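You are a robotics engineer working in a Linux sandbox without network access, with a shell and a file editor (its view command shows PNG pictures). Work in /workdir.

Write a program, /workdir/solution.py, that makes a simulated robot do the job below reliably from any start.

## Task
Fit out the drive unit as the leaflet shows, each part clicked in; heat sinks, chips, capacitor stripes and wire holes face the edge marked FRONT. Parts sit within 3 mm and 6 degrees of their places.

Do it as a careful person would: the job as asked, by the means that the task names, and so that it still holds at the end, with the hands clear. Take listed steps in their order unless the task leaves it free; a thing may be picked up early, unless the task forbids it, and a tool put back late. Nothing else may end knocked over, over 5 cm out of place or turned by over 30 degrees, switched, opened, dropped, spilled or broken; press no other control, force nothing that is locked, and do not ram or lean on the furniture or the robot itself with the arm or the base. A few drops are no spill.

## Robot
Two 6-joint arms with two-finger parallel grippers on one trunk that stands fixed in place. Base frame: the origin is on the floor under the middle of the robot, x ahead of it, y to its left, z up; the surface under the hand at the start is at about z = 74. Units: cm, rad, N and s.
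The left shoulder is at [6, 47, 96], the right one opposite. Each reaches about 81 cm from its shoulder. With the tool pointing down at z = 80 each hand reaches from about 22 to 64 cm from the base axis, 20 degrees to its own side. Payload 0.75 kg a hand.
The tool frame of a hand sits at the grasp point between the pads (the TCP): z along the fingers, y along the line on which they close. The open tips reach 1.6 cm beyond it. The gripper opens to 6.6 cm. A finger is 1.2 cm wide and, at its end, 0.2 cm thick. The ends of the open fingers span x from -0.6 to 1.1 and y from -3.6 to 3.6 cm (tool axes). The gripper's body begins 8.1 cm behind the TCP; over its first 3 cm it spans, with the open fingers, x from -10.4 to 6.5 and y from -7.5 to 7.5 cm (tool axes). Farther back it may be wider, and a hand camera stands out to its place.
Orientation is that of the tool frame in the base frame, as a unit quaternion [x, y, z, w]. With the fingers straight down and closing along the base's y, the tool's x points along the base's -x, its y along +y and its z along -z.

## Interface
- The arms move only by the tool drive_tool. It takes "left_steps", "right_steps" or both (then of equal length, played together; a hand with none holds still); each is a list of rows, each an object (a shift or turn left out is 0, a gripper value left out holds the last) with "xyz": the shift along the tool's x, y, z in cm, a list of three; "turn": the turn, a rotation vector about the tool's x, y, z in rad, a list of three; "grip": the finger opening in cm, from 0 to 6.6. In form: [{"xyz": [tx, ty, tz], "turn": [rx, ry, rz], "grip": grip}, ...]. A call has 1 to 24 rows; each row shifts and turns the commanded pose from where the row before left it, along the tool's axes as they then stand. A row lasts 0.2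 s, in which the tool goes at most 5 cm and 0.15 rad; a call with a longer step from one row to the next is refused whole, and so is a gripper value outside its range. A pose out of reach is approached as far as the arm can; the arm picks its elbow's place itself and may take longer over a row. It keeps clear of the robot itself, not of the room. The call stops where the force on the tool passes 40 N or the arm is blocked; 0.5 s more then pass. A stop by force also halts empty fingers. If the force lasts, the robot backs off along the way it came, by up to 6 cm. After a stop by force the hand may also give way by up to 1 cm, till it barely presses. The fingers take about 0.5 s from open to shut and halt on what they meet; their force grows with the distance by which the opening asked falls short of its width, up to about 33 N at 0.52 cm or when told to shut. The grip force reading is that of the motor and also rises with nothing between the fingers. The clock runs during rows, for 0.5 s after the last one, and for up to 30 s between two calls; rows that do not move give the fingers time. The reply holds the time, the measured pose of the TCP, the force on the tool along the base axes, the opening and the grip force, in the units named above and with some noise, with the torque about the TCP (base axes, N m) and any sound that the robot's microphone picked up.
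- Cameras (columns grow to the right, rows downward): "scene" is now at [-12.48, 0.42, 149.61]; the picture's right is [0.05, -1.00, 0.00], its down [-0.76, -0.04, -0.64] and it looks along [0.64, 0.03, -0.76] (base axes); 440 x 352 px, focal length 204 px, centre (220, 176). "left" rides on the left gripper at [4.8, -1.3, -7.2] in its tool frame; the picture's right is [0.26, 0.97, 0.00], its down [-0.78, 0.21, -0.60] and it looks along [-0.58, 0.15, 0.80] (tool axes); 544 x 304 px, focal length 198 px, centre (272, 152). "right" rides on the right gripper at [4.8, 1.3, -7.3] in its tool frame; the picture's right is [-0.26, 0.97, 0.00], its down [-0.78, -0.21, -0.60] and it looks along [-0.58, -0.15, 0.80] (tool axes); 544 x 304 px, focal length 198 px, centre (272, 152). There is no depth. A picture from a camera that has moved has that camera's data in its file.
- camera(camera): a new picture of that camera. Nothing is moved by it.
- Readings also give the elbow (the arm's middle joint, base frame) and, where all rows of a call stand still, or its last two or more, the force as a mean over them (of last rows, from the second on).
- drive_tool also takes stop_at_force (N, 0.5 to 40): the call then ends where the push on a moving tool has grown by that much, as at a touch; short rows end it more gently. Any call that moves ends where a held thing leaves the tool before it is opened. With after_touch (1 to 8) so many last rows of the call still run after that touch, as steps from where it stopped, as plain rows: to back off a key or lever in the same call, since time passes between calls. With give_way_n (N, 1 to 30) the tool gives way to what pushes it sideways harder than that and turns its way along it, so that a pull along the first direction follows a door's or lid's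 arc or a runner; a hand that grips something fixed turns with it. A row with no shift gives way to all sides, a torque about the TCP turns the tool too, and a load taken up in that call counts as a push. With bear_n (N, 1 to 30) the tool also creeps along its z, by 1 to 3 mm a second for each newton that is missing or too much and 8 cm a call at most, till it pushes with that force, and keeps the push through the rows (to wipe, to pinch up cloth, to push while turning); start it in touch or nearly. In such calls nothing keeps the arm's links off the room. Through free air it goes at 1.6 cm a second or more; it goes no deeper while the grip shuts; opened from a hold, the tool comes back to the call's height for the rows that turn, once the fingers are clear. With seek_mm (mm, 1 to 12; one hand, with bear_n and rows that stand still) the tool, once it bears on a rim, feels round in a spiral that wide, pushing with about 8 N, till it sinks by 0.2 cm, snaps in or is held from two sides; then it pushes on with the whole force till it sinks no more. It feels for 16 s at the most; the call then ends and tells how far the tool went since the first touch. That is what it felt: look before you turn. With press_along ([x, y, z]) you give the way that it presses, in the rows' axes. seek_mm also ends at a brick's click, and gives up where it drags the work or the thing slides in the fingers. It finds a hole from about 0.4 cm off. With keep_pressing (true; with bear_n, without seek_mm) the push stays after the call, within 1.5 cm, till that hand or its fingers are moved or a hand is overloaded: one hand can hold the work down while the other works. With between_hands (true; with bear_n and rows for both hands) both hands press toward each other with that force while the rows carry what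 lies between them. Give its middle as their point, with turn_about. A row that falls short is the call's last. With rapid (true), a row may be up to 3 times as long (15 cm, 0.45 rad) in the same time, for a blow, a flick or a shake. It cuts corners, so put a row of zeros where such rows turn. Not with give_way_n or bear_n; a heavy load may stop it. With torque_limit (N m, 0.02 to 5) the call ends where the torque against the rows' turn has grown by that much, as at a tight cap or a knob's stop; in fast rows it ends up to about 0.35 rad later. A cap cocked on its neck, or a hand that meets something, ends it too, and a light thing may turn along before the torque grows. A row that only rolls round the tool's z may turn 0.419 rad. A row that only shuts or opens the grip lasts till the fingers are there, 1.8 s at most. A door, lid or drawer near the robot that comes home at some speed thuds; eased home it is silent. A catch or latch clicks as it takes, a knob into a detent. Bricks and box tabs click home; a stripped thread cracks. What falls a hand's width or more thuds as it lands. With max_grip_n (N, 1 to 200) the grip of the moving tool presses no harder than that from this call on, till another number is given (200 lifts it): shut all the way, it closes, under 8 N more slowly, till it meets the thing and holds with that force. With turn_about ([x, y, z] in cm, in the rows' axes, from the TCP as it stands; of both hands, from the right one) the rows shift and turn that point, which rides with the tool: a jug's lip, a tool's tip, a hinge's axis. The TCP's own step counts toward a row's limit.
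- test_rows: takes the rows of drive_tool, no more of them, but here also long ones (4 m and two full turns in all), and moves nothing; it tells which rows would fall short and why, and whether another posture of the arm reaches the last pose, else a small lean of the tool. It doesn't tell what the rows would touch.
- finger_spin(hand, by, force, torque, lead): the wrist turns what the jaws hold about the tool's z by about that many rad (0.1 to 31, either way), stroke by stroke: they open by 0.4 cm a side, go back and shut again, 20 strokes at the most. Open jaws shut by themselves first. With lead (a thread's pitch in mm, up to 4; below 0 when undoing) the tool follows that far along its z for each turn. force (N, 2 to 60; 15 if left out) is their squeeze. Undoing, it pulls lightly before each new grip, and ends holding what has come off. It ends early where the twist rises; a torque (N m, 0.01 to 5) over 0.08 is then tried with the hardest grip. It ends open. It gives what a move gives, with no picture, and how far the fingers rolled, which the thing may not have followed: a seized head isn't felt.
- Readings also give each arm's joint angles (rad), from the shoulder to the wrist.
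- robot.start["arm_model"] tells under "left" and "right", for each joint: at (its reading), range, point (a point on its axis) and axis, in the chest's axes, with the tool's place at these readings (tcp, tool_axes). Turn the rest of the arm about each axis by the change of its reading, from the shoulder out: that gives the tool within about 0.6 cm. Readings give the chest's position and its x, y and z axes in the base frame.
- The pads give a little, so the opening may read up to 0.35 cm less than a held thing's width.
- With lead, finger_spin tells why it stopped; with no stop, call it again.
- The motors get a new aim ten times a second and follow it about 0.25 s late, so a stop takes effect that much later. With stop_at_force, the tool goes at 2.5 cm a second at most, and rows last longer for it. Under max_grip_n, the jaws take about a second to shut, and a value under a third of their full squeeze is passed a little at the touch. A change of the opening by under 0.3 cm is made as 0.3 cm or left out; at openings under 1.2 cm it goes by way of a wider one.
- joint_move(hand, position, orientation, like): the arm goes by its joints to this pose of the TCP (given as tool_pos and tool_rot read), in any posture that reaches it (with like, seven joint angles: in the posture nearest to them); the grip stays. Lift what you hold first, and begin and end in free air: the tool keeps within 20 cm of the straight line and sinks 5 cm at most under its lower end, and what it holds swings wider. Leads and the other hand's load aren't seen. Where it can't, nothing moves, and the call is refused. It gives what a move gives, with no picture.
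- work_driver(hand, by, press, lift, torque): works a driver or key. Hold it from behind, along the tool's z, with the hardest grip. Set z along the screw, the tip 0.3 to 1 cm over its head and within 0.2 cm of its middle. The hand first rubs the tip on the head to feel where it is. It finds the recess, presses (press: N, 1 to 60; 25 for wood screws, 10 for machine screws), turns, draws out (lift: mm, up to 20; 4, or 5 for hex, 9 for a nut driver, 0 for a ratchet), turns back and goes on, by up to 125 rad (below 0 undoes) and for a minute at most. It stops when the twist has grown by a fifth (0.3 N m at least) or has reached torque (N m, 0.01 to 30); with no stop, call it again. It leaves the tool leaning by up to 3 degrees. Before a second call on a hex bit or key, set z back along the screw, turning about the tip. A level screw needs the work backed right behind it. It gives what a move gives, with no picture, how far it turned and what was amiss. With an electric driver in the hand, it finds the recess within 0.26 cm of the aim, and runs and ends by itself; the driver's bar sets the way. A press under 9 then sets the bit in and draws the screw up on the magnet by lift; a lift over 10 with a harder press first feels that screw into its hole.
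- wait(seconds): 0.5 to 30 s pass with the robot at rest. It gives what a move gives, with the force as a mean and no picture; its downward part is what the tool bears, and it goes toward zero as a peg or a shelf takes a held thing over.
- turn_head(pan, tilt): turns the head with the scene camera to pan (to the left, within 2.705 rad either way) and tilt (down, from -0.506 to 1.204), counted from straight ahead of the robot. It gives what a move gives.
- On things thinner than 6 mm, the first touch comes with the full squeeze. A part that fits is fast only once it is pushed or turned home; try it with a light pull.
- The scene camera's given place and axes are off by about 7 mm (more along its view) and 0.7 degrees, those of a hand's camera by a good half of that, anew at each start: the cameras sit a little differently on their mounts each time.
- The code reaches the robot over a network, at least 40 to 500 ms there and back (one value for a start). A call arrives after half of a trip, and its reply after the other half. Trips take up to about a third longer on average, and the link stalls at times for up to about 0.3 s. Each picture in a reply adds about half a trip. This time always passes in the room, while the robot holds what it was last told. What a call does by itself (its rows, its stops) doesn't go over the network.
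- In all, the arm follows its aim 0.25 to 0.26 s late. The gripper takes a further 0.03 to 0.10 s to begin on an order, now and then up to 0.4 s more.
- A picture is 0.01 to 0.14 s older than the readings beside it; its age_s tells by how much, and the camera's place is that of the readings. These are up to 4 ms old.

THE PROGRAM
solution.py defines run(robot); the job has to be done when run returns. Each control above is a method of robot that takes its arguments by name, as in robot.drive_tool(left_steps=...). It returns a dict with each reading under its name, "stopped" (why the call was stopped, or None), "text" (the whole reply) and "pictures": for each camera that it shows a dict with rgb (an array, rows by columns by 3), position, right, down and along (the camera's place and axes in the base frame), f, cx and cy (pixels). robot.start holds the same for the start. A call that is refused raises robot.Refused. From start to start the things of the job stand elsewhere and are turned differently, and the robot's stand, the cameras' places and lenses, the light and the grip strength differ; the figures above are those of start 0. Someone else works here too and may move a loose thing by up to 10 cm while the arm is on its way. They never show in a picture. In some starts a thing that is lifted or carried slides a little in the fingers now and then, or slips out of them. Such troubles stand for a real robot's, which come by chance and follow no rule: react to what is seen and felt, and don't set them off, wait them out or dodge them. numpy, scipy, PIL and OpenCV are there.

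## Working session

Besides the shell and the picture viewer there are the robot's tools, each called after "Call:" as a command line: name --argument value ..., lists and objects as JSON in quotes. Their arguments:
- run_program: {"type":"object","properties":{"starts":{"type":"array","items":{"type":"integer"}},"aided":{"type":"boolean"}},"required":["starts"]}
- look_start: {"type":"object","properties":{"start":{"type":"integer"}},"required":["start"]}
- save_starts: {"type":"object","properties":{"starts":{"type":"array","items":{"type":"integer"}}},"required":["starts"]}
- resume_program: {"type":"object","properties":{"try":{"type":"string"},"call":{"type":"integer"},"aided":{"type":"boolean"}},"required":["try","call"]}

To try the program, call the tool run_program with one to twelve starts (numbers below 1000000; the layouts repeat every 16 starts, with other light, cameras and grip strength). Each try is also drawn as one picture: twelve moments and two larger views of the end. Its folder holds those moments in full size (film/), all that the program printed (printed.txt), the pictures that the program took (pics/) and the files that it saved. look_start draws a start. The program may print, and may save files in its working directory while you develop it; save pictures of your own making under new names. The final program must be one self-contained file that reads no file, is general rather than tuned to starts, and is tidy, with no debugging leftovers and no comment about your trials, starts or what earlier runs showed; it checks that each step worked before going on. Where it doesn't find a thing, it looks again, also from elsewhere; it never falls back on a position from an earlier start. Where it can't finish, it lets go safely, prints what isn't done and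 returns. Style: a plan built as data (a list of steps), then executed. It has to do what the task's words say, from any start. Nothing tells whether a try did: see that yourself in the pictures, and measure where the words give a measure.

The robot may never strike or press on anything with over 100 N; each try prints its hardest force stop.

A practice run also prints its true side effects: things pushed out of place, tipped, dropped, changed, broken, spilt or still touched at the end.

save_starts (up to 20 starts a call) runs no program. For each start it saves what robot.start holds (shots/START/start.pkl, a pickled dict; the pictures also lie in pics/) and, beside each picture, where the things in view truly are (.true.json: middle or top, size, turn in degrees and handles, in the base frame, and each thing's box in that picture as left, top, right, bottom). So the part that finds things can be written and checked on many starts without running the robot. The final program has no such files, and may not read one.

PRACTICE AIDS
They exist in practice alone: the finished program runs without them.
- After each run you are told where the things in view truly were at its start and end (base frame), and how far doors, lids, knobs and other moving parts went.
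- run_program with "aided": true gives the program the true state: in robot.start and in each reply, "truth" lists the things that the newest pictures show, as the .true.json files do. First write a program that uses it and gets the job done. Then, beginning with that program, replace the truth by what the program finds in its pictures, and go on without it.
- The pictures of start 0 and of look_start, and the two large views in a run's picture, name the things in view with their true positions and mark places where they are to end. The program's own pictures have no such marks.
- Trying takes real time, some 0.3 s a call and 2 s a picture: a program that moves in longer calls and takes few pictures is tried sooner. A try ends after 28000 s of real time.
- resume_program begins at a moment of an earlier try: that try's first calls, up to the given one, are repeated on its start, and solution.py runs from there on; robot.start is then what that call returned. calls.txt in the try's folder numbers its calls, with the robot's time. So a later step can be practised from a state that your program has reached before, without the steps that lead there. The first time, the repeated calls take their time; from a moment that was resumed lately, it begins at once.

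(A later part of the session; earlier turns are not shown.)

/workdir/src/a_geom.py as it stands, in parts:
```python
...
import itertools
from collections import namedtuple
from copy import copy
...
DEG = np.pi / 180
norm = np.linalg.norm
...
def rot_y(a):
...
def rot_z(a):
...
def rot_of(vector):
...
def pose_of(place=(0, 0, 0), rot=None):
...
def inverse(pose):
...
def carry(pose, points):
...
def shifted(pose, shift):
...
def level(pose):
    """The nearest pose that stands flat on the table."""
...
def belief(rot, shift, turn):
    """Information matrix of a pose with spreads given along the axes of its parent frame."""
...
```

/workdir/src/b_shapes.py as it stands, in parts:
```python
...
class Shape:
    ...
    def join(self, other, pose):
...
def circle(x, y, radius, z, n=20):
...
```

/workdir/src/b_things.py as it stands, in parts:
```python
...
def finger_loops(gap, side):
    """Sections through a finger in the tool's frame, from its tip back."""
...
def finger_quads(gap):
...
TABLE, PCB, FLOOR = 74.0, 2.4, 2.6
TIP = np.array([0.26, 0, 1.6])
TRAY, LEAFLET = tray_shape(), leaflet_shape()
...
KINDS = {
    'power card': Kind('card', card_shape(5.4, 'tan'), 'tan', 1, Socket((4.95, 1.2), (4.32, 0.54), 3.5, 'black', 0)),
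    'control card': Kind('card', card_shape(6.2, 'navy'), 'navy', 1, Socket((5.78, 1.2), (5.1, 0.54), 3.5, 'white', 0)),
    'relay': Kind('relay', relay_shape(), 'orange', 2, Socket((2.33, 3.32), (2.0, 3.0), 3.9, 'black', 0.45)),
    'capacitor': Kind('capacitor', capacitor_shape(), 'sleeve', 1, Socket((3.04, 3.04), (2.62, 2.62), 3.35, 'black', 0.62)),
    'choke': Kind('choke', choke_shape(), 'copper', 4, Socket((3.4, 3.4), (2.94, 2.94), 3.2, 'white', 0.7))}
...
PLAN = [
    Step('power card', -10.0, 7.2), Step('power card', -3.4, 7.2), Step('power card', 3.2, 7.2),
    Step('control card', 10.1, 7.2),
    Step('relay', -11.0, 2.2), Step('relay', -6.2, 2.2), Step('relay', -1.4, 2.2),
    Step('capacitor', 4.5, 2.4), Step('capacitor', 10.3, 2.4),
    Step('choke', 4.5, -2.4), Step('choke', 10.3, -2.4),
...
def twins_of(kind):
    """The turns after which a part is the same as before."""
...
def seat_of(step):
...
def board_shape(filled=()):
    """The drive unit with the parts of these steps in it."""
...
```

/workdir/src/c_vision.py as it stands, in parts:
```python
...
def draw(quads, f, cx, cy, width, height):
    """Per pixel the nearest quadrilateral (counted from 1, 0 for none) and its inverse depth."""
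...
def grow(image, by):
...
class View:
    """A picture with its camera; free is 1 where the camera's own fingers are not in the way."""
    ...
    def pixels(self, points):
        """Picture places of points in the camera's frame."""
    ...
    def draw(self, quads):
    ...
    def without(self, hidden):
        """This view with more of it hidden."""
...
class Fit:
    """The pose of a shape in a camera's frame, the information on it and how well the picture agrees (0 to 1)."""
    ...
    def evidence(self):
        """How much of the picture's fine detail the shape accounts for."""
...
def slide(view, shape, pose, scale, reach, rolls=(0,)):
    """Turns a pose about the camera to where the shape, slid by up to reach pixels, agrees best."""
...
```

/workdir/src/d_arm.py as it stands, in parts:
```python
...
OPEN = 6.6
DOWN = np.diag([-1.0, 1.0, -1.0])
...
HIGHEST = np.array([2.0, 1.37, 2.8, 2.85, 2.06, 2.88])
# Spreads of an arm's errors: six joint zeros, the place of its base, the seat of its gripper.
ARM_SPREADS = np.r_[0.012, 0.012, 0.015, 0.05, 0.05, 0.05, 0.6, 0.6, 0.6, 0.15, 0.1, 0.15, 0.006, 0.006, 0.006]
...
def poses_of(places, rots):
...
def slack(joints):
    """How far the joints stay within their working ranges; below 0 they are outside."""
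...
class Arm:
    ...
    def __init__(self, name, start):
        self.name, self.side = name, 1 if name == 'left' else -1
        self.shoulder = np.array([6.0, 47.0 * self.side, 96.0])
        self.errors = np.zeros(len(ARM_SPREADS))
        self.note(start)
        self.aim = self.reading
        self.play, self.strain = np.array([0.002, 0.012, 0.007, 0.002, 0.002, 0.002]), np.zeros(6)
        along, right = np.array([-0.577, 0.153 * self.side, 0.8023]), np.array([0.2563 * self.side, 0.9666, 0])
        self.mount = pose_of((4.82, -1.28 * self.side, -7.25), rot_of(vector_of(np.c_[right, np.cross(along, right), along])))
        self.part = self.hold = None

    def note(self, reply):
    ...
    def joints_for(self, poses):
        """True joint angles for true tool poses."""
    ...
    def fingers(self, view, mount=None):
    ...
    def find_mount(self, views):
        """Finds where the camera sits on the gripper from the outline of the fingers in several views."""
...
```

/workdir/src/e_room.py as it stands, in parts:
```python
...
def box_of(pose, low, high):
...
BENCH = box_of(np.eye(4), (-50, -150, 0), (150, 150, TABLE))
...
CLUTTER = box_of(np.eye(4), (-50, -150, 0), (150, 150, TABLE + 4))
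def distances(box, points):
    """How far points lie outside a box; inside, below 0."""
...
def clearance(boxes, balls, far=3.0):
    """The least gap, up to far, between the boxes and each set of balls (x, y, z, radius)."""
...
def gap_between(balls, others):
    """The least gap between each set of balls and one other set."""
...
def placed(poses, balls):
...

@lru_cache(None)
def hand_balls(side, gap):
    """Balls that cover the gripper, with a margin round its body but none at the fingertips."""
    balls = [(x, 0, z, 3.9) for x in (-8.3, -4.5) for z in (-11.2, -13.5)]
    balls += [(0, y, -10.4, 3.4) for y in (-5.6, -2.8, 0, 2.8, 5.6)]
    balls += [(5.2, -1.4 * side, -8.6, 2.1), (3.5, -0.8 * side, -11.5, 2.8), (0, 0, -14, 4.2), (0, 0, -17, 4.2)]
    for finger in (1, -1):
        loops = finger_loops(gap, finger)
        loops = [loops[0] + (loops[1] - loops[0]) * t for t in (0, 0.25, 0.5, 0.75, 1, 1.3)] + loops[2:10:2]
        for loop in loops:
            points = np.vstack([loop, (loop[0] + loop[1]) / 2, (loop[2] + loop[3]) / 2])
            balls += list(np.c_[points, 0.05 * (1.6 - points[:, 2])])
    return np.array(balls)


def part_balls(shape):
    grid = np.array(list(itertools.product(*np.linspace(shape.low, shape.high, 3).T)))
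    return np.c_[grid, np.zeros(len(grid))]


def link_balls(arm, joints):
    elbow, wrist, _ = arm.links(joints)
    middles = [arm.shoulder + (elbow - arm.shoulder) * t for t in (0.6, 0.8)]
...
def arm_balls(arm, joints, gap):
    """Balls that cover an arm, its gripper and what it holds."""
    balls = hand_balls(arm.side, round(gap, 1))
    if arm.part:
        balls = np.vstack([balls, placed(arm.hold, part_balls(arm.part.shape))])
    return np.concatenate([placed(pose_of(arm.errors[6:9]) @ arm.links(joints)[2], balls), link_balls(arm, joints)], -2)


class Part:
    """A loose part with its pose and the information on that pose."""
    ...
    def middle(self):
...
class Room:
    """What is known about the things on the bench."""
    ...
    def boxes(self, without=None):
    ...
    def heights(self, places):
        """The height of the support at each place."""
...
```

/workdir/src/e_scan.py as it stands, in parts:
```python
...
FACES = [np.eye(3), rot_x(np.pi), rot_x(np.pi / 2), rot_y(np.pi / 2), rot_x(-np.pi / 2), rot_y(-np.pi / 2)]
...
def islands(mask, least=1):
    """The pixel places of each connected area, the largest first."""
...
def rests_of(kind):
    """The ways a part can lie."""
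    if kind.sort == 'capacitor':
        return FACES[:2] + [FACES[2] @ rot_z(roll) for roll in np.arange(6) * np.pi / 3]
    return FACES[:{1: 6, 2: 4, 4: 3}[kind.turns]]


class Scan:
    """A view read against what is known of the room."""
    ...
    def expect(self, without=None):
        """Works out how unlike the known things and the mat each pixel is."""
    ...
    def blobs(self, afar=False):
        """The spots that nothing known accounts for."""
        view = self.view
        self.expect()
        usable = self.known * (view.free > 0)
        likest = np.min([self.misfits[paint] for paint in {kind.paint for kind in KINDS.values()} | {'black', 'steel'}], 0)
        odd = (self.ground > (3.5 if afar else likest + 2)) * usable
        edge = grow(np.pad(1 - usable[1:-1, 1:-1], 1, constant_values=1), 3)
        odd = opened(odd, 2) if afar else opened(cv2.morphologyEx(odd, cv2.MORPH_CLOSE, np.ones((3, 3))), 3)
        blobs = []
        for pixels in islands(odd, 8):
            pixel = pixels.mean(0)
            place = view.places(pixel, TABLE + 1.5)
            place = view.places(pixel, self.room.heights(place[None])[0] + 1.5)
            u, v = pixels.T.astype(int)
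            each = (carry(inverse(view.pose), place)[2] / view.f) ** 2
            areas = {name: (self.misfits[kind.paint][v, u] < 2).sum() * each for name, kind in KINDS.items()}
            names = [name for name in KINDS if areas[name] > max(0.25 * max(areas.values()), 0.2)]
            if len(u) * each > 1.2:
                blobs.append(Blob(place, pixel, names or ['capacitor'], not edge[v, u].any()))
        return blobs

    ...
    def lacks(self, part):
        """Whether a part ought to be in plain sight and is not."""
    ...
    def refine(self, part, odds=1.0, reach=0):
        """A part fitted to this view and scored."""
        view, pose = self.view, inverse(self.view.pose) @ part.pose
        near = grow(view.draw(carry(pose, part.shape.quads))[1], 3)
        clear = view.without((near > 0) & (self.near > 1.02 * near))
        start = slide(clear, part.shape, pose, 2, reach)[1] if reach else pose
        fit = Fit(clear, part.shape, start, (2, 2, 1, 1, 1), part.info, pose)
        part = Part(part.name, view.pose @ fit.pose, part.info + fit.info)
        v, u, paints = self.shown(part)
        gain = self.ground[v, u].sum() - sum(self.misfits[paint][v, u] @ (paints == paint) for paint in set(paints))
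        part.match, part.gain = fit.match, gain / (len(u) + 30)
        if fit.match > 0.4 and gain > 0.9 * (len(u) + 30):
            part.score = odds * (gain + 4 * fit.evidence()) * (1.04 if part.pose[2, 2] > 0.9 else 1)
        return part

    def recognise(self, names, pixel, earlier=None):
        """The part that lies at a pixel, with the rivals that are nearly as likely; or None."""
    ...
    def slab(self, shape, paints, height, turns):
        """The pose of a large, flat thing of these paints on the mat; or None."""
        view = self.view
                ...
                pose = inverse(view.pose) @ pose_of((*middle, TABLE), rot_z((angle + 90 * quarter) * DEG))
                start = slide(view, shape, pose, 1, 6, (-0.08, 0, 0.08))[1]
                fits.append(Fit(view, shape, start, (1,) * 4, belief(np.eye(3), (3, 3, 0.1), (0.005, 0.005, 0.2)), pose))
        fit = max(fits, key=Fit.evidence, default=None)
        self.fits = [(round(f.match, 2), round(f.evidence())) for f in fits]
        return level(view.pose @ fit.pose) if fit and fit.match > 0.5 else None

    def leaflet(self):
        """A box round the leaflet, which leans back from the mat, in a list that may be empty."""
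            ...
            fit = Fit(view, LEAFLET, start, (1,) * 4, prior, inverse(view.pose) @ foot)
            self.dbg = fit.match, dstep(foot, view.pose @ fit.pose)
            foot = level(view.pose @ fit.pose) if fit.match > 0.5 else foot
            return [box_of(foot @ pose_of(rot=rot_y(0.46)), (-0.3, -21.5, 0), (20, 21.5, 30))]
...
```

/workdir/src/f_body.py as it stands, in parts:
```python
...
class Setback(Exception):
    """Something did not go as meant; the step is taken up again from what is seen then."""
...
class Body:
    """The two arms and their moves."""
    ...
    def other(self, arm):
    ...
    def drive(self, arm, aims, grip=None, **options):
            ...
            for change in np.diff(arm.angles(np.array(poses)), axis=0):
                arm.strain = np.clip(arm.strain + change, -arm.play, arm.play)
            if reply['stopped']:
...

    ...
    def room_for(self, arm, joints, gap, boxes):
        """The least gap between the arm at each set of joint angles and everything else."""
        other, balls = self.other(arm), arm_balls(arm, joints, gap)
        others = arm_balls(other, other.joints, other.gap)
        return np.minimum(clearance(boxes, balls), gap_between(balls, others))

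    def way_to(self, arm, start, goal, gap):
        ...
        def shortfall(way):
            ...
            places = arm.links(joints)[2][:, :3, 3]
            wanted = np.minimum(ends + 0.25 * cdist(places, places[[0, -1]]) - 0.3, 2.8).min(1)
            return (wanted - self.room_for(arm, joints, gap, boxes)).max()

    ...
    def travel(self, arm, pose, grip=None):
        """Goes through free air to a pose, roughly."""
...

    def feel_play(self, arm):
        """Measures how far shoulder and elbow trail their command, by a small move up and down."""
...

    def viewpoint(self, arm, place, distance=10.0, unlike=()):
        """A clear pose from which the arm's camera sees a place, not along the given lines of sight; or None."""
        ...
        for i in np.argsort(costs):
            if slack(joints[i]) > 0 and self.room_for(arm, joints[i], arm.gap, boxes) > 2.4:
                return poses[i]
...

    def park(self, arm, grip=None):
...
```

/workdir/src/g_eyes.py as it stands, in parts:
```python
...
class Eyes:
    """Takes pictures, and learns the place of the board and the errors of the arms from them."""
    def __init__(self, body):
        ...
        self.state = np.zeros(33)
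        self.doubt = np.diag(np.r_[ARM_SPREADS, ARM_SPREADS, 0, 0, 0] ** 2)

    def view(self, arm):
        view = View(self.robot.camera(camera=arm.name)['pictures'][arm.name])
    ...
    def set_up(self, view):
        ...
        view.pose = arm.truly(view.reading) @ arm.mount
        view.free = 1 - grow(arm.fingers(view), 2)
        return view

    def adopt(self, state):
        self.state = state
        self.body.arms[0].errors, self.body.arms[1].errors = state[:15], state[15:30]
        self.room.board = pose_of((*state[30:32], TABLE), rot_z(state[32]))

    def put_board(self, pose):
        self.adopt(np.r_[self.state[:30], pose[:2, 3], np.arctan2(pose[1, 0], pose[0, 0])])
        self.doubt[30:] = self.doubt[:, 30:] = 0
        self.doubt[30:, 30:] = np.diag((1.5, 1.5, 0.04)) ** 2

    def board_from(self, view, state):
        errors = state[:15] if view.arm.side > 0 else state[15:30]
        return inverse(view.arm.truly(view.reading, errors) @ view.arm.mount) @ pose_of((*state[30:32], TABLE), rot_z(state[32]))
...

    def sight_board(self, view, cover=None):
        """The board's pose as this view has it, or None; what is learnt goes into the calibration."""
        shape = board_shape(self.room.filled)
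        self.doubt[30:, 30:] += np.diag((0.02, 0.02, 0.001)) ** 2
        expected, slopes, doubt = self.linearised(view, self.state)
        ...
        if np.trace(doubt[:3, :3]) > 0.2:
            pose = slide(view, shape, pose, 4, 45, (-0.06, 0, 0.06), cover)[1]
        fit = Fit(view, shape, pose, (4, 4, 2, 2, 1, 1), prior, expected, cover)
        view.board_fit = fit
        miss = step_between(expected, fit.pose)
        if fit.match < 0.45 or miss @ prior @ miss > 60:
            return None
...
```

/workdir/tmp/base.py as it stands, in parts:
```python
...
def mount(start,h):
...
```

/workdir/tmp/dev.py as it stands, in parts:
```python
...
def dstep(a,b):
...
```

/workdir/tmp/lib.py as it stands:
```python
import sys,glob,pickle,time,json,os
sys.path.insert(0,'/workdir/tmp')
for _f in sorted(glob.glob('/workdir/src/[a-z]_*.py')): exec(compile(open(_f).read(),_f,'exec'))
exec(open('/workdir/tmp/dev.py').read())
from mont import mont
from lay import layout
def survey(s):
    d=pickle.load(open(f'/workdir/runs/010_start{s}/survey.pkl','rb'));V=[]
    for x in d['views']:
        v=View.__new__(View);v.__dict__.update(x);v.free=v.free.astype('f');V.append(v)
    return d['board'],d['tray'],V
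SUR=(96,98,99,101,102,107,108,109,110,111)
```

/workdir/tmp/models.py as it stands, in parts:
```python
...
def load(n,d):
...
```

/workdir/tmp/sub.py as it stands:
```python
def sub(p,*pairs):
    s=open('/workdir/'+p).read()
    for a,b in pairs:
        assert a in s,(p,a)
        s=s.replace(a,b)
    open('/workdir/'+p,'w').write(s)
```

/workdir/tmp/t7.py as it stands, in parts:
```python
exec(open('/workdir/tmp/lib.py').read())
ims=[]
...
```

View /workdir/tmp/a.png

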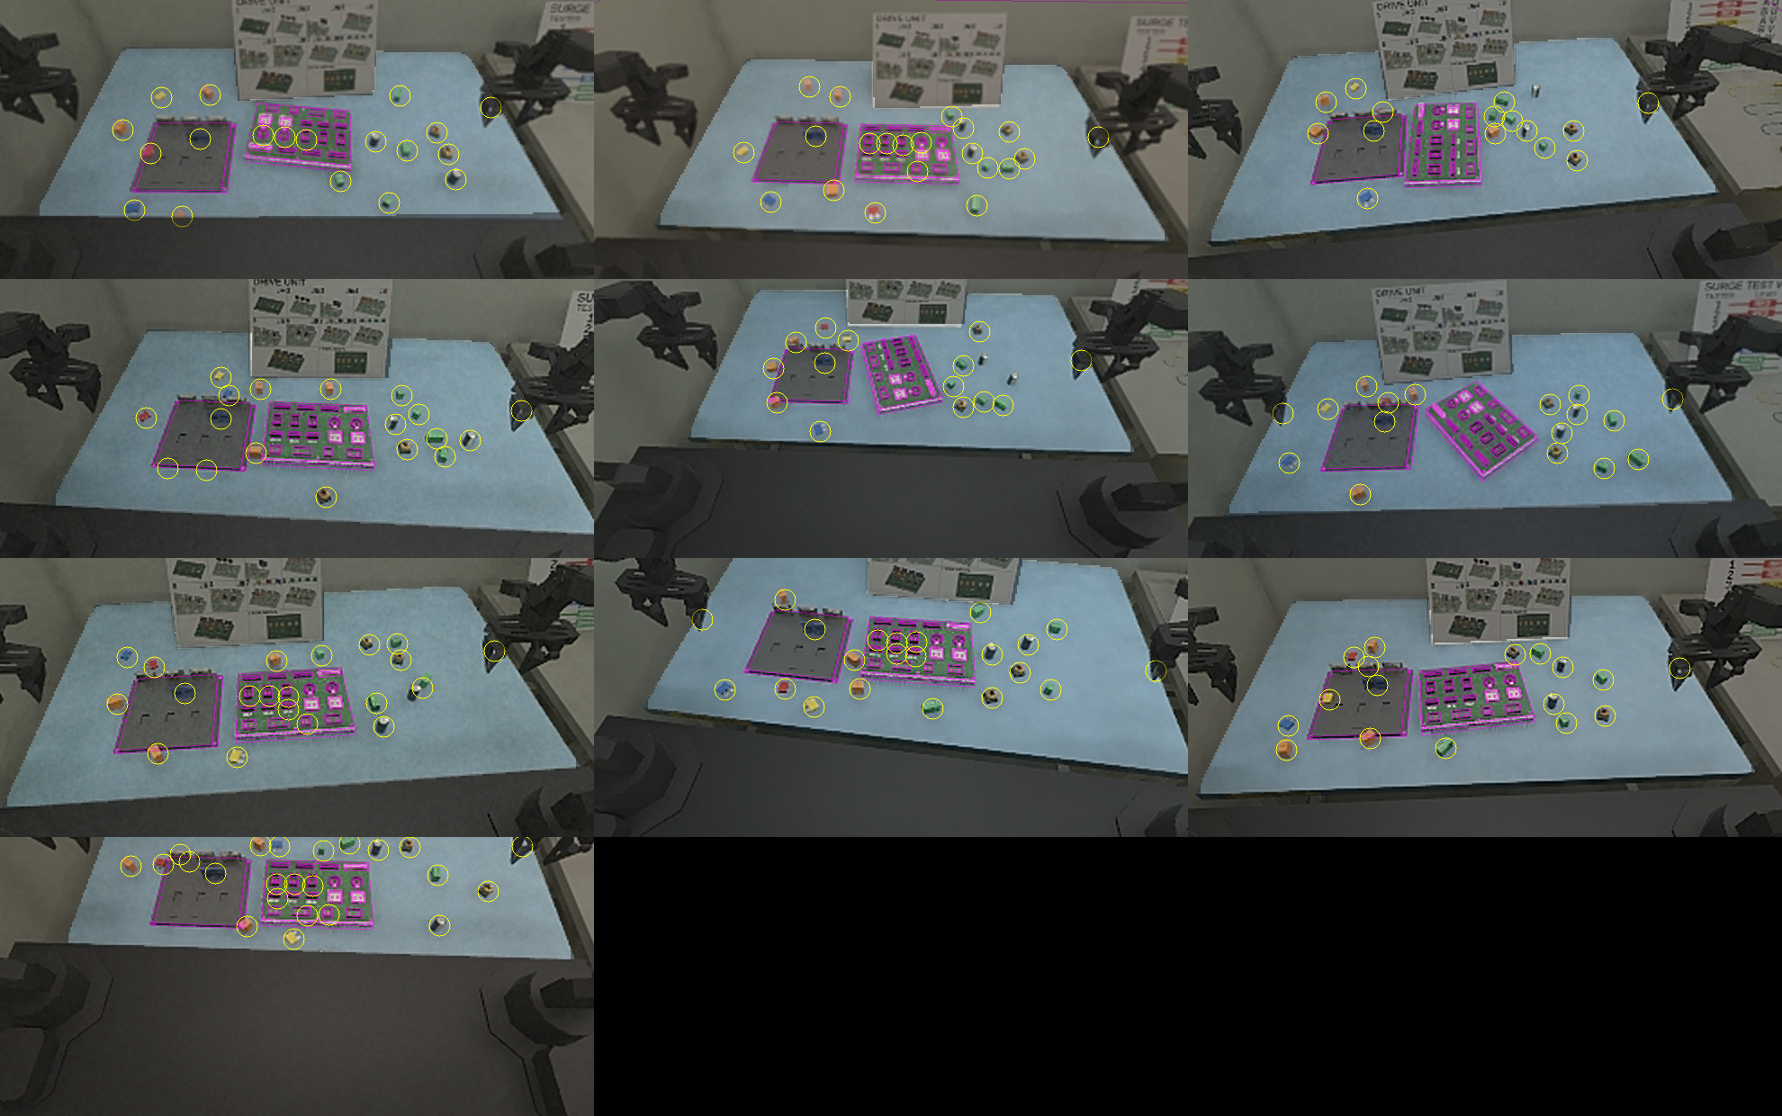

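```bash
cd /workdir && python3 - <<'E'
exec(open('tmp/sub.py').read())
sub('src/e_scan.py',("            self.dbg = fit.match, dstep(foot, view.pose @ fit.pose)\n",""),("if fit.match > 0.5 else foot","if fit.match > 0.3 else foot"),
("        self.fits = [(round(f.match, 2), round(f.evidence())) for f in fits]\n",""),("islands(odd, 8)","islands(odd, 6)"))
s=open('src/e_room.py').read();a=s.index('@lru_cache(None)\ndef hand_balls');b=s.index('def part_balls')
s=s[:a]+'''@lru_cache(None)
def shut_hand(side):
    """Balls that cover the gripper, with a margin round its body but none at the fingertips, and how they open."""
    balls = [(x, 0, z, 3.9, 0) for x in (-8.3, -4.5) for z in (-11.2, -13.5)]
    balls += [(0, y, -10.4, 3.4, 0) for y in (-5.6, -2.8, 0, 2.8, 5.6)]
    balls += [(5.2, -1.4 * side, -8.6, 2.1, 0), (3.5, -0.8 * side, -11.5, 2.8, 0), (0, 0, -14, 4.2, 0), (0, 0, -17, 4.2, 0)]
    loops = finger_loops(0, 1)
    for loop in [loops[0] + (loops[1] - loops[0]) * t for t in (0, 0.25, 0.5, 0.75, 1, 1.3)] + loops[2:10:2]:
        points = np.vstack([loop, (loop[0] + loop[1]) / 2, (loop[2] + loop[3]) / 2])
        balls += [(x, y * finger, z, 0.05 * (1.6 - z), finger / 2) for x, y, z in points for finger in (1, -1)]
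    return np.array(balls)[:, :4], np.array(balls)[:, 4:] * (0, 1, 0, 0)


BODY, TIPS = np.s_[:13], np.s_[13:85]


def hand_balls(side, gaps, which=np.s_[:]):
    balls, opening = shut_hand(side)
    return balls[which] + np.asarray(gaps)[..., None, None] * opening[which]


'''+s[b:]
s=s.replace("hand_balls(arm.side, round(gap, 1))","hand_balls(arm.side, gap)")
open('src/e_room.py','w').write(s)

s=open('src/f_body.py').read();a=s.index('    def feel_play');b=s.index('    def viewpoint');s=s[:a]+s[b:];open('src/f_body.py','w').write(s)
sub('src/f_body.py',("arm.play","PLAY"),
('''"""The least gap between the arm at each set of joint angles and everything else."""''','''"""For each set of joint angles the gaps to the known things, to what may lie about and to the other arm."""'''),
("return np.minimum(clearance(boxes, balls), gap_between(balls, others))","return np.stack([clearance(boxes, balls), clearance([CLUTTER], balls), gap_between(balls, others)], -1)"),
("cdist(places, places[[0, -1]]) - 0.3","cdist(places, places[[0, -1]])[..., None] - 0.3"),
("arm.gap, boxes) > 2.4","arm.gap, boxes).min() > 2.4"))
sub('src/d_arm.py',("        self.aim = self.reading\n        self.play, self.strain = np.array([0.002, 0.012, 0.007, 0.002, 0.002, 0.002]), np.zeros(6)\n","        self.aim, self.strain = self.reading, np.zeros(6)\n"),
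("# Spreads of an arm","# How far each joint trails its command.\nPLAY = np.array([0.002, 0.016, 0.0065, 0.002, 0.002, 0.002])\n# Spreads of an arm"))

s=open('src/g_eyes.py').read()
s=s.replace("0, 0, 0] ** 2)\n","0, 0, 0] ** 2)\n        self.scene, self.hints = None, []\n",1)
s=s.replace('''        view.free = 1 - grow(arm.fingers(view), 2)
        return view
''','''        view.free = 1 - grow(arm.fingers(view), 2)
        return view.without(self.outline(view, self.body.other(arm)))

    def outline(self, view, arm):
        """The pixels that an arm covers in a view from elsewhere."""
        camera = inverse(view.pose)
        faces, near = view.draw(carry(camera @ arm.pose, finger_quads(arm.gap)))
        if arm.part:
            faces = near > view.draw(carry(camera @ arm.pose @ arm.hold, arm.part.shape.quads))[1]
        mask = grow((faces > 0).astype('f'), 3)
        for *middle, radius in placed(camera, np.vstack([placed(arm.pose, hand_balls(arm.side, 0, BODY)), link_balls(arm, arm.joints)])):
            if middle[2] > radius:
                cv2.circle(mask, view.pixels(np.array(middle)).astype(int).tolist(), int(view.f * radius / middle[2]), 1, -1)
        return mask
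''')
s=s.replace('''    def sight_board(self, view, cover=None):''','''    def sight_board(self, view):''').replace(", cover)",")")
s=s.replace('''        shape = board_shape(self.room.filled)
''','''        shape, arm, clear = board_shape(self.room.filled), view.arm, view
        if arm.part:
            clear = view.without(view.draw(carry(inverse(arm.mount) @ arm.hold, arm.part.shape.quads))[0] > 0)
''').replace("slide(view,","slide(clear,").replace("Fit(view,","Fit(clear,").replace("        view.board_fit = fit\n","")
s=s.replace("        if fit.match < 0.45","        LOG('  board', fit.match, miss @ prior @ miss, dstep(expected, fit.pose)); view.fit = fit  #D\n        if fit.match < 0.45")
s=s.rstrip()+'''

    def overview(self):
        """The scene camera's picture, with the arms out of the way."""
        for arm in self.body.arms:
            self.body.park(arm)
        view = View(self.robot.camera(camera='scene')['pictures']['scene'])
        view.pose = view.pose if self.scene is None else self.scene
        for arm in self.body.arms:
            view = view.without(self.outline(view, arm))
        return Scan(view, self.room)

    def find_board(self):
        """The board's pose as the scene camera has it; the head turns if it is not in sight."""
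        for pan, tilt in ((0, 0.9), (0.35, 0.95), (-0.35, 0.95), (0, 0.9)):
            scan = self.overview()
            pose = scan.slab(board_shape(self.room.filled), ('pcb', 'leaf'), PCB, 1)
            if pose is not None:
                self.put_board(pose)
                return scan, pose
            self.body.note(self.robot.turn_head(pan=pan, tilt=tilt))
            self.scene = None
        raise Setback('the drive unit is not in sight')

    def calibrate(self, arm):
        """Looks at the board from several sides; tells whether it was seen."""
        away = self.room.board[:3, 3] - arm.shoulder
        heading, reach = rot_z(np.arctan2(away[1], away[0])), min(norm(away[:2]), 56)
        views = [self.view(arm)]
        for spin, tilt, short, height in ((0, 10, 0, 92), (70, 0, 3, 86), (-70, 15, 2, 87)):
            rot = heading @ rot_y(-tilt * DEG) @ rot_z(spin * DEG) @ DOWN
            for back in range(short, 30, 3):
                pose = pose_of(arm.shoulder * (1, 1, 0) + heading @ (reach - back, 0, height), rot)
                if self.body.room_for(arm, arm.joints_for(pose), OPEN, self.room.boxes()).min() > 2.9:
                    break
            self.body.travel(arm, pose, OPEN)
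            views.append(self.view(arm))
        arm.find_mount(views)
        seen = [self.sight_board(self.set_up(view)) is not None for view in views[1:]]
        self.body.park(arm)
        return sum(seen) > 1

    def get_bearings(self):
        """Finds board, leaflet and tray, and calibrates the arms and the scene camera on the board."""
        for arm in self.body.arms:
            scan, board = self.find_board()
            self.room.leaflet = scan.leaflet()
            if not self.calibrate(arm):
                raise Setback(f'the {arm.name} camera does not make out the drive unit')
        camera = scan.view.pose[:3, 3]
        a, b = (carry(pose, PCB * Z) - camera for pose in (board, self.room.board))
        self.scene = scan.view.pose = pose_of(camera, rot_of(np.cross(a, b) / norm(a) / norm(b)) @ scan.view.pose[:3, :3])
        self.room.leaflet, self.room.tray = scan.leaflet(), scan.slab(TRAY, ('black',), 1.3, 2)

    def sight_tray(self, view):
        fit = Fit(view, TRAY, inverse(view.pose) @ self.room.tray, (4, 4, 2, 2), belief(np.eye(3), (0.5, 0.5, 0.2), 0.012))
        LOG('  tray', fit.match, dstep(self.room.tray, view.pose @ fit.pose))  #D
        if fit.match > 0.5:
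            self.room.tray = level(view.pose @ fit.pose)

    def read(self, view, wanted=None):
        """Brings the list of loose parts up to date with a view; gives the wanted part as it now lies, or None."""
        room, scan, camera = self.room, Scan(view, self.room), view.pose[:3, 3]
        if wanted:
            room.parts.remove(wanted)
            scan.expect()
            pixel = view.pixels(carry(inverse(view.pose), wanted.middle))
            old = wanted  #D
            wanted = scan.recognise({rival.name for rival in wanted.rivals}, pixel, wanted)
            LOG('  wanted', wanted and (wanted.name, round(wanted.match, 2), round(wanted.gain, 1), dstep(old.pose, wanted.pose), len(wanted.rivals)))  #D
            room.parts += [wanted] if wanted else []
        scan.expect()
        for part in list(room.parts):
            if part is not wanted and scan.lacks(part):
                LOG('  gone', part.name, part.middle)  #D
                room.parts.remove(part)
        for blob in scan.blobs():
            sight = blob.place - camera
            if self.known(blob.place) or norm(sight) > 45:
                continue
            if blob.whole and norm(sight) < 24 and sight[2] < -0.65 * norm(sight):
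                part = scan.recognise(blob.names, blob.pixel)
                LOG('  blob', blob.place, part and (part.name, part.middle, 'up', part.pose[2, :3], round(part.match, 2), round(part.gain, 1), len(part.rivals)))  #D
                if part and not self.known(part.middle):
                    room.parts.append(part)
                    scan.expect()
                    continue
            self.hints.append((norm(sight), blob.place))
        SAVE('read', overlay(view, room.shape(), inverse(view.pose)))  #D
        return wanted

    def known(self, place):
        """Whether a known part, loose or fitted, lies at a place."""
        room = self.room
        things = [(part.shape, part.pose) for part in room.parts]
        things += [(KINDS[step.part].shape, room.board @ seat_of(step)) for step in room.filled]
        return any(distances(box_of(pose, shape.low, shape.high), place) < 0.4 for shape, pose in things)

    def missing(self):
        there = [part.name for part in self.room.parts + [arm.part for arm in self.body.arms if arm.part]]
        return Counter(step.part for step in PLAN if step not in self.room.filled) - Counter(there)

    def look_at(self, place, unlike=()):
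        """A near view of a place by a free hand, or None."""
        body = self.body
        for distance, arm in itertools.product((10, 15, 20), sorted(body.arms, key=lambda arm: -arm.side * place[1])):
            pose = None if arm.part else body.viewpoint(arm, place, distance, unlike)
            if pose is not None:
                body.travel(arm, pose, OPEN)
                return self.view(arm)
        return None

    def places(self, first):
        """Where to look for missing parts, the likeliest places first."""
        def hinted(within):
            while self.hints and min(self.hints, key=lambda hint: hint[0])[0] < within:
                yield self.hints.pop(int(np.argmin([hint[0] for hint in self.hints])))[1]

        yield from first
        yield from itertools.islice(hinted(28), 3)
        spots = [blob.place for blob in self.overview().blobs(afar=True)]
        on_board = [place for place in spots if self.room.heights(place[None])[0] > TABLE + 2]
        yield from sorted((place for place in spots if self.room.heights(place[None])[0] <= TABLE + 2), key=lambda place: -place[1])
        yield from itertools.islice(hinted(45), 60)
        yield from on_board
        for y, x in itertools.product(range(45, -46, -15), (27, 42, 57, 72)):
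            yield np.array([x, y, TABLE + 1.5])
            yield from itertools.islice(hinted(28), 6)

    def search(self, first=()):
        """Looks round until every part that is still to be fitted is known."""
        looks = []
        for place in self.places(first) if self.missing() else ():
            sights = [sight for spot, sight in looks if norm(spot - place) < 3]
            if len(sights) < 2 and not self.known(place):
                LOG(' look at', place, len(sights))  #D
                view = self.look_at(place, sights)
                if view:
                    looks.append((place, (place - view.pose[:3, 3]) / norm(place - view.pose[:3, 3])))
                    self.read(view)
            if not self.missing():
                break
        self.hints = []


'''
open('src/g_eyes.py','w').write(s)
sub('src/a_geom.py',("import namedtuple","import Counter, namedtuple"))
E
cat > src/h_plan.py <<'E'
# ---------------------------------------------------------------- choosing grips and routes

# Tool poses in a part's frame, the widths that the fingers meet and what speaks against each grip.
Grips = namedtuple('Grips', 'poses widths costs')
BACK_OFF, LIFT = 5.5, 6.0
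SET_DOWN, HAND_OVER = 2.5, 3.0


def some(grips, which):
    return Grips(*(field[which] for field in grips))


def pinches_of(kind):
    """Where a part can be pinched: the line on which the fingers close, the point, the width and a cost."""
    (x, y, z), middle = kind.shape.high - kind.shape.low, kind.shape.middle
    if kind.sort == 'card':
        return [(Y, (0, middle[1], 3.9), y, 0), (X, (0, 0, 3.1), x, 3), (Z, (0, 0, z / 2), z, 3)] + [
            (Y, (side * 1.6, middle[1], height), y, cost) for side in (-1, 1) for height, cost in ((3.9, 0.8), (2.8, 1.2))]
    if kind.sort == 'relay':
        return [(X, (0, 0, 2.5), x, 0), (Y, (0, 0, 2.5), y, 0.1), (X, (0, 0, 1.4), x, 0.5), (Y, (0, 0, 1.4), y, 0.5)]
    if kind.sort == 'capacitor':
        return [(rot_z(a * DEG) @ X, (0, 0, 2.6), x, 0) for a in range(0, 180, 30)] + [(X, (0, 0, 1.1), x, 1), (Z, middle, z, 1)]
    if kind.sort == 'choke':
        return [(X, (0, 0, 1.7), 2.7, 0), (Y, (0, 0, 1.7), 2.7, 0), (Z, middle, z, 2)]
    if kind.sort == 'fuse':
        return [(Y, (0, 0, 2.45), y, 0), (X, (0, 0, 2.25), x, 0.3)]
    return [(Y, (0, 0, 1.8), y, 0), (X, (0, 0, 1.8), x, 0.1), (Z, middle, z, 1)]


@lru_cache(None)
def grips_of(name):
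    kind, grips = KINDS[name], []
    for line, point, width, cost in pinches_of(kind):
        for angle, flip in itertools.product(np.arange(0, 360, 15) * DEG, (1, -1)):
            along = rot_of(line * angle) @ (X if line[2] else -Z)
            rot = np.c_[np.cross(flip * line, along), flip * line, along]
            for depth in (0.5, 0.2, -0.05) if kind.sort == 'fuse' else (-0.05,) if cost > 2 else (0.5,):
                grips.append((pose_of(point + depth * along - rot @ TIP, rot), width, cost + 0.5 - depth))
    return Grips(*map(np.array, zip(*grips)))


def backed_off(poses, by=BACK_OFF):
    """Tool poses drawn back halfway between along the fingers and straight up."""
    way = Z - poses[..., :3, 2]
    return poses_of(poses[..., :3, 3] + by * way / (norm(way, axis=-1, keepdims=True) + 1e-9), poses[..., :3, :3])


def opening(widths, spare):
    return np.minimum(widths + spare, OPEN)


def squeeze(room, least, enough, most):
    """A cost that grows up to most as the room shrinks from enough to least, and is endless below that."""
    return np.where(room < least, np.inf, most * ((enough - room) / (enough - least)).clip(0) ** 2)


def inverses(poses):
    rots = np.swapaxes(poses[..., :3, :3], -1, -2)
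    return poses_of(-(rots @ poses[..., :3, 3:])[..., 0], rots)


def finger_gaps(poses, widths, others):
    """How far fingers at these poses and widths stay from those of a hand at the origin, as both open and shut."""
    gaps = []
    for spare in (0, 1.2):
        x, y, z, _ = placed(poses, hand_balls(1, widths + spare, TIPS)).T
        back, out = 1.6 - z, np.abs(y) - others / 2
        sides = [-back, x - 0.735 - 0.22 * back, -0.215 - 0.333 * back - x, out - 0.75 - 0.403 * back, -out]
        gaps.append(np.max(sides, 0).min(0, initial=np.inf))
    return np.minimum(*gaps)


def sharing_costs(side, givers, takers):
    """What speaks against two hands holding a part at once, for each pair of grips."""
    costs = np.full((len(givers.poses), len(takers.poses)), np.inf, 'f')
    bodies = placed(takers.poses, hand_balls(-side, 0, BODY))
    for row, pose, width in zip(costs, givers.poses, givers.widths):
        room = gap_between(bodies, placed(pose, hand_balls(side, 0, BODY)))
        able = np.flatnonzero((room > 1) & (takers.poses[:, :3, 2] @ pose[:3, 2] < 0.45))
        relative, widths = inverse(pose) @ takers.poses[able], takers.widths[able]
        tips = np.minimum(finger_gaps(relative, widths, width), finger_gaps(inverses(relative), width, widths))
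        row[able] = squeeze(room[able], 1, 4, 1) + squeeze(tips, 0.25, 0.8, 1.5)
    return costs


class Planner:
    """Finds the cheapest way for a part into its socket: directly, by setting it down or by handing it over."""

    def __init__(self, body, step, whim=0.0):
        self.body, self.room, self.kind = body, body.room, KINDS[step.part]
        grips = grips_of(step.part)
        self.grips = grips._replace(costs=grips.costs + whim * body.chance.random(len(grips.costs)))
        self.seats = self.room.board @ seat_of(step) @ twins_of(self.kind)
        self.boxes, self.tables = self.room.boxes(), {}

    @cached_property
    def rests(self):
        """Poses in which the part can be set down on a free spot."""
        grid = np.array([(x, y, TABLE + 1, 0) for x in range(29, 56, 2) for y in range(-40, 41, 2)])
        grid = grid[clearance([box for box in self.boxes if box is not BENCH], grid[:, None], 5) > 4.2, :3]
        spots = np.unique(cdist([(32, 0), (46, 0), (32, 14), (32, -14), (36, 30)], grid[:, :2]).argmin(1))
        shape, sort = self.kind.shape, self.kind.sort
        faces = [FACES[2], FACES[4]] if sort in ('card', 'fuse') else FACES[:1] if sort == 'capacitor' else [FACES[0], FACES[2], FACES[3]]
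        rots = [rot_z(yaw * DEG) @ face for face in faces for yaw in range(0, 360, 30)]
        return np.array([pose_of((*spot[:2], TABLE - ((shape.quads - shape.middle) @ rot[2]).min()) - rot @ shape.middle, rot)
                         for spot in grid[spots] for rot in rots])

    def stances(self, arm, grips, places, boxes, lean, which=np.s_[:]):
        """What speaks against each grip (columns) on the part in each place (rows)."""
        poses = (places[:, None] @ grips.poses).reshape(-1, 4, 4)
        costs = np.full(len(poses), np.inf)
        able = np.flatnonzero(poses[:, 2, 2] < -0.2)
        able = able[slack(arm.joints_for(poses[able])) > 0]
        poses, widths = poses[able], grips.widths[able % len(grips.widths)]
        way = np.array([poses, backed_off(poses, 2), backed_off(poses), pose_of(LIFT * Z) @ poses])
        joints = arm.joints_for(way)
        hands = placed(way, hand_balls(arm.side, opening(widths, 0.7), which))
        low = hands[0, :, :, 2] - hands[0, :, :, 3] - TABLE
        things = [box for box in boxes if box is not BENCH]
        costs[able] = (lean * np.arccos(-poses[:, 2, 2].clip(-1)) ** 2 + 0.4 * poses[:, 2, :3] @ arm.mount[:3, 2] + 0.4
                       + squeeze(slack(joints).min(0), -0.03, 0.2, 1) + squeeze(-np.ptp(joints, axis=0).max(-1), -1, -0.4, 1)
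                       + squeeze(low.min(1), 0.05, 0.3, 0.5) + squeeze(low[:, BODY].min(1), 0, 2, 0.7)
                       + squeeze(clearance(things, hands, 0.7).min(0), 0.05, 0.7, 1.5)
                       + squeeze(clearance(boxes, link_balls(arm, joints[0]), 1.5), 0, 1.5, 1))
        return costs.reshape(len(places), -1)

    def options(self, arm, grips, changes):
        """Per grip the costs of finishing by way of each seat, each rest and each grip of the other hand."""
        tables = [self.stances(arm, grips, self.seats, self.boxes, 2.5)]
        if changes:
            again = np.min([(self.resting(hand, self.grips) + self.finishing(hand, changes - 1)).min(1) for hand in self.body.arms], 0)
            tables.append(SET_DOWN + self.resting(arm, grips) + again + 10 * (self.kind.sort == 'card'))
            later = self.finishing(self.body.other(arm), changes - 1)
            best = np.argsort(later)[:min(np.isfinite(later).sum(), 120)]
            tables.append(np.full((len(grips.poses), len(later)), np.inf))
            tables[2][:, best] = HAND_OVER + later[best] + sharing_costs(-arm.side, some(self.grips, best), grips).T
        return [table + grips.costs[:, None] for table in tables]

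    def resting(self, arm, grips):
        if grips is not self.grips or arm not in self.tables:
            costs = self.stances(arm, grips, self.rests, self.boxes, 1.0, np.s_[:17])
            return self.tables.setdefault(arm, costs) if grips is self.grips else costs
        return self.tables[arm]

    def finishing(self, arm, changes):
        if (arm, changes) not in self.tables:
            self.tables[arm, changes] = np.hstack(self.options(arm, self.grips, changes)).min(1)
        return self.tables[arm, changes]

    def best_pick(self, parts):
        """The part to take, the arm and the grip."""
        picks = [(part, arm, self.stances(arm, self.grips, part.pose[None], self.room.boxes(part), 1.0)[0])
                 for part in parts for arm in self.body.arms]
        for changes in range(3):
            totals = np.array([costs + self.finishing(arm, changes) for _, arm, costs in picks])
            if totals.min() < 4 + 5 * changes:
                break
        if np.isinf(totals.min()):
            raise Setback('no grip on it leads to its socket')
        which, grip = np.unravel_index(totals.argmin(), totals.shape)
        LOG(' plan', changes, totals.min(), 'pick', picks[which][2][grip], picks[which][1].name, gname(self.grips, grip))  #D
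        return *picks[which][:2], some(self.grips, grip)

    def best_move(self, arm, grip):
        """What to do with the part in a hand: 'seat' or 'rest' with its pose there, or 'pass' with that and a grip."""
        held = Grips(*(np.array([field]) for field in grip))
        for changes in range(3):
            costs = np.hstack(self.options(arm, held, changes))[0]
            for i in np.argsort(costs)[:12]:
                if costs[i] >= (3.5, 8.5, np.inf)[changes]:
                    break
                LOG(' move', changes, costs[i], i)  #D
                if i < len(self.seats):
                    return 'seat', inverse(self.room.board) @ self.seats[i]
                i -= len(self.seats)
                if i < len(self.rests):
                    return 'rest', self.rests[i]
                taken = some(self.grips, i - len(self.rests))
                pose = self.meeting(arm, grip, taken)
                if pose is not None:
                    return 'pass', pose, taken
        return None

    def meeting(self, giver, given, taken):
        """A pose of the part in which both hands reach their grips, or None."""
        chance, taker, count = self.body.chance, self.body.other(giver), 9000
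        poses = poses_of(chance.uniform((26, -24, 81), (50, 24, 96), (count, 3)), Rotation.from_quat(chance.normal(size=(count, 4))).as_matrix())
        for spread in (1, 0.4, 0):
            costs = np.zeros(len(poses))
            for arm, grip, back in ((giver, given, 0), (taker, taken, 0), (giver, given, BACK_OFF), (taker, taken, BACK_OFF)):
                hands = poses @ grip.poses @ pose_of(-back * Z)
                joints = arm.joints_for(hands)
                able = slack(joints) > 0.05
                poses, hands, joints = poses[able], hands[able], joints[able]
                balls = np.concatenate([placed(hands, hand_balls(arm.side, 3, np.s_[:17])), link_balls(arm, joints)], 1)
                costs = (costs[able] + squeeze(slack(joints), 0, 0.4, 1) + 0.03 * (joints[:, [3, 5]] ** 2).sum(1)
                         + squeeze(clearance(self.boxes + [CLUTTER], balls, 4), 2, 4, 0.5))
            middles = poses[:, :3, :3] @ self.kind.shape.middle + poses[:, :3, 3]
            aside = distances(box_of(self.room.board, (-14, -10, 0), (14, 10, 50)), middles)
            costs += (0.05 * (middles[:, 2] - TABLE) + 0.2 * (4 - aside).clip(0, 6)
                      + squeeze(clearance(self.boxes + [CLUTTER], placed(poses, part_balls(self.kind.shape))), 2, 3, 0.5))
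            if not np.isfinite(costs).any():
                return None
            best = poses[np.argsort(costs)[:10]]
            nudges = chance.normal(0, spread, (80, 1, 6)) * (np.arange(80) > 0)[:, None, None]
            poses = (best @ poses_of(3 * nudges[..., :3], Rotation.from_rotvec(0.2 * nudges[:, 0, 3:]).as_matrix()[:, None])).reshape(-1, 4, 4)
        LOG(' meeting', costs.min(), best[0][:3, 3])  #D
        return best[0]


E
cat >> tmp/dev.py <<'E'
def gname(G,i=...):
    P=G.poses[i];return 'close%s along%s tip%s'%(P[:3,1].round(1)+0,P[:3,2].round(2)+0,carry(P,TIP).round(1)+0)
E
cat > tmp/t8.py <<'E'
exec(open('/workdir/tmp/lib.py').read())
VERB=len(sys.argv)>2
def LOG(*a):
    global LAST
    if a[0]==' plan':LAST=a[2]
    if VERB:print(*[round(float(x),2) if isinstance(x,(float,np.floating)) else x for x in a])
def SAVE(*a):pass
def overlay(*a):pass
class Rb:pass
for s in map(int,sys.argv[1].split(',')):
    b,t,V=survey(s);R=Room();rb=Rb();rb.start=pickle.load(open(f'shots/{s%16}/start.pkl','rb'));B=Body(rb,R);E=Eyes(B);E.put_board(b);R.tray=shifted(t,(.3,0,0));R.leaflet=Scan(V[0],R).leaflet()
    t0=time.process_time()
    if os.path.exists(f'tmp/room{s}.pkl'):R.parts=[Part(*x) for x in pickle.load(open(f'tmp/room{s}.pkl','rb'))]
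    else:
        for v in V[1:]:E.read(v)
        pickle.dump([(p.name,p.pose,p.info) for p in R.parts],open(f'tmp/room{s}.pkl','wb'))
    print(s,len(R.parts),dict(E.missing()),'read %.1f'%(time.process_time()-t0));t0=time.process_time();out=[]
    for step in PLAN:
        try:
            if VERB:print(step)
            P=Planner(B,step);c=[p for p in R.parts if p.name==step.part]
            if not c:raise Setback('none')
            part,arm,g=P.best_pick(c);R.parts.remove(part);lean=lambda T:'%.0f'%(np.arccos(-(T@g.poses)[2,2])/DEG);o=step.part[:5]+'(%.1f) '%LAST+arm.name[0].upper()+lean(part.pose)
            for k in range(5):
                m=Planner(B,step).best_move(arm,g)
                if m is None:o+=' STUCK';break
                if m[0]=='seat':o+='>'+lean(m[1]);break
                if m[0]=='rest':
                    o+=' rest'+lean(m[1]);part,arm,g=Planner(B,step).best_pick([Part(step.part,m[1],None)]);o+=' '+arm.name[0].upper()+lean(m[1])
                else:arm=B.other(arm);g=m[2];o+=' pass';LOG('  taken',gname(g))
        except Setback as e:o=step.part+' FAIL '+str(e)
        out.append(o);R.filled+=(step,)
    print('   ','; '.join(out),'%.1f s'%(time.process_time()-t0))
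E
export OMP_NUM_THREADS=1 OPENBLAS_NUM_THREADS=1
python3 tmp/t8.py 96,98,99,101,102 > tmp/o1 2>&1 & python3 tmp/t8.py 107,108,109,110,111 > tmp/o2 2>&1; wait; cat tmp/o1 tmp/o2
```

```text
Traceback (most recent call last):
  File "/workdir/tmp/t8.py", line 1, in <module>
    exec(open('/workdir/tmp/lib.py').read())
    ~~~~^^^^^^^^^^^^^^^^^^^^^^^^^^^^^^^^^^^^
  File "<string>", line 3, in <module>
  File "/workdir/src/h_plan.py", line 86, in <module>
    class Planner:
  File "/workdir/src/h_plan.py", line 96, in Planner
    @cached_property
     ^^^^^^^^^^^^^^^
NameError: name 'cached_property' is not defined
Traceback (most recent call last):
  File "/workdir/tmp/t8.py", line 1, in <module>
    exec(open('/workdir/tmp/lib.py').read())
    ~~~~^^^^^^^^^^^^^^^^^^^^^^^^^^^^^^^^^^^^
  File "<string>", line 3, in <module>
  File "/workdir/src/h_plan.py", line 86, in <module>
    class Planner:
  File "/workdir/src/h_plan.py", line 96, in Planner
    @cached_property
     ^^^^^^^^^^^^^^^
NameError: name 'cached_property' is not defined
```

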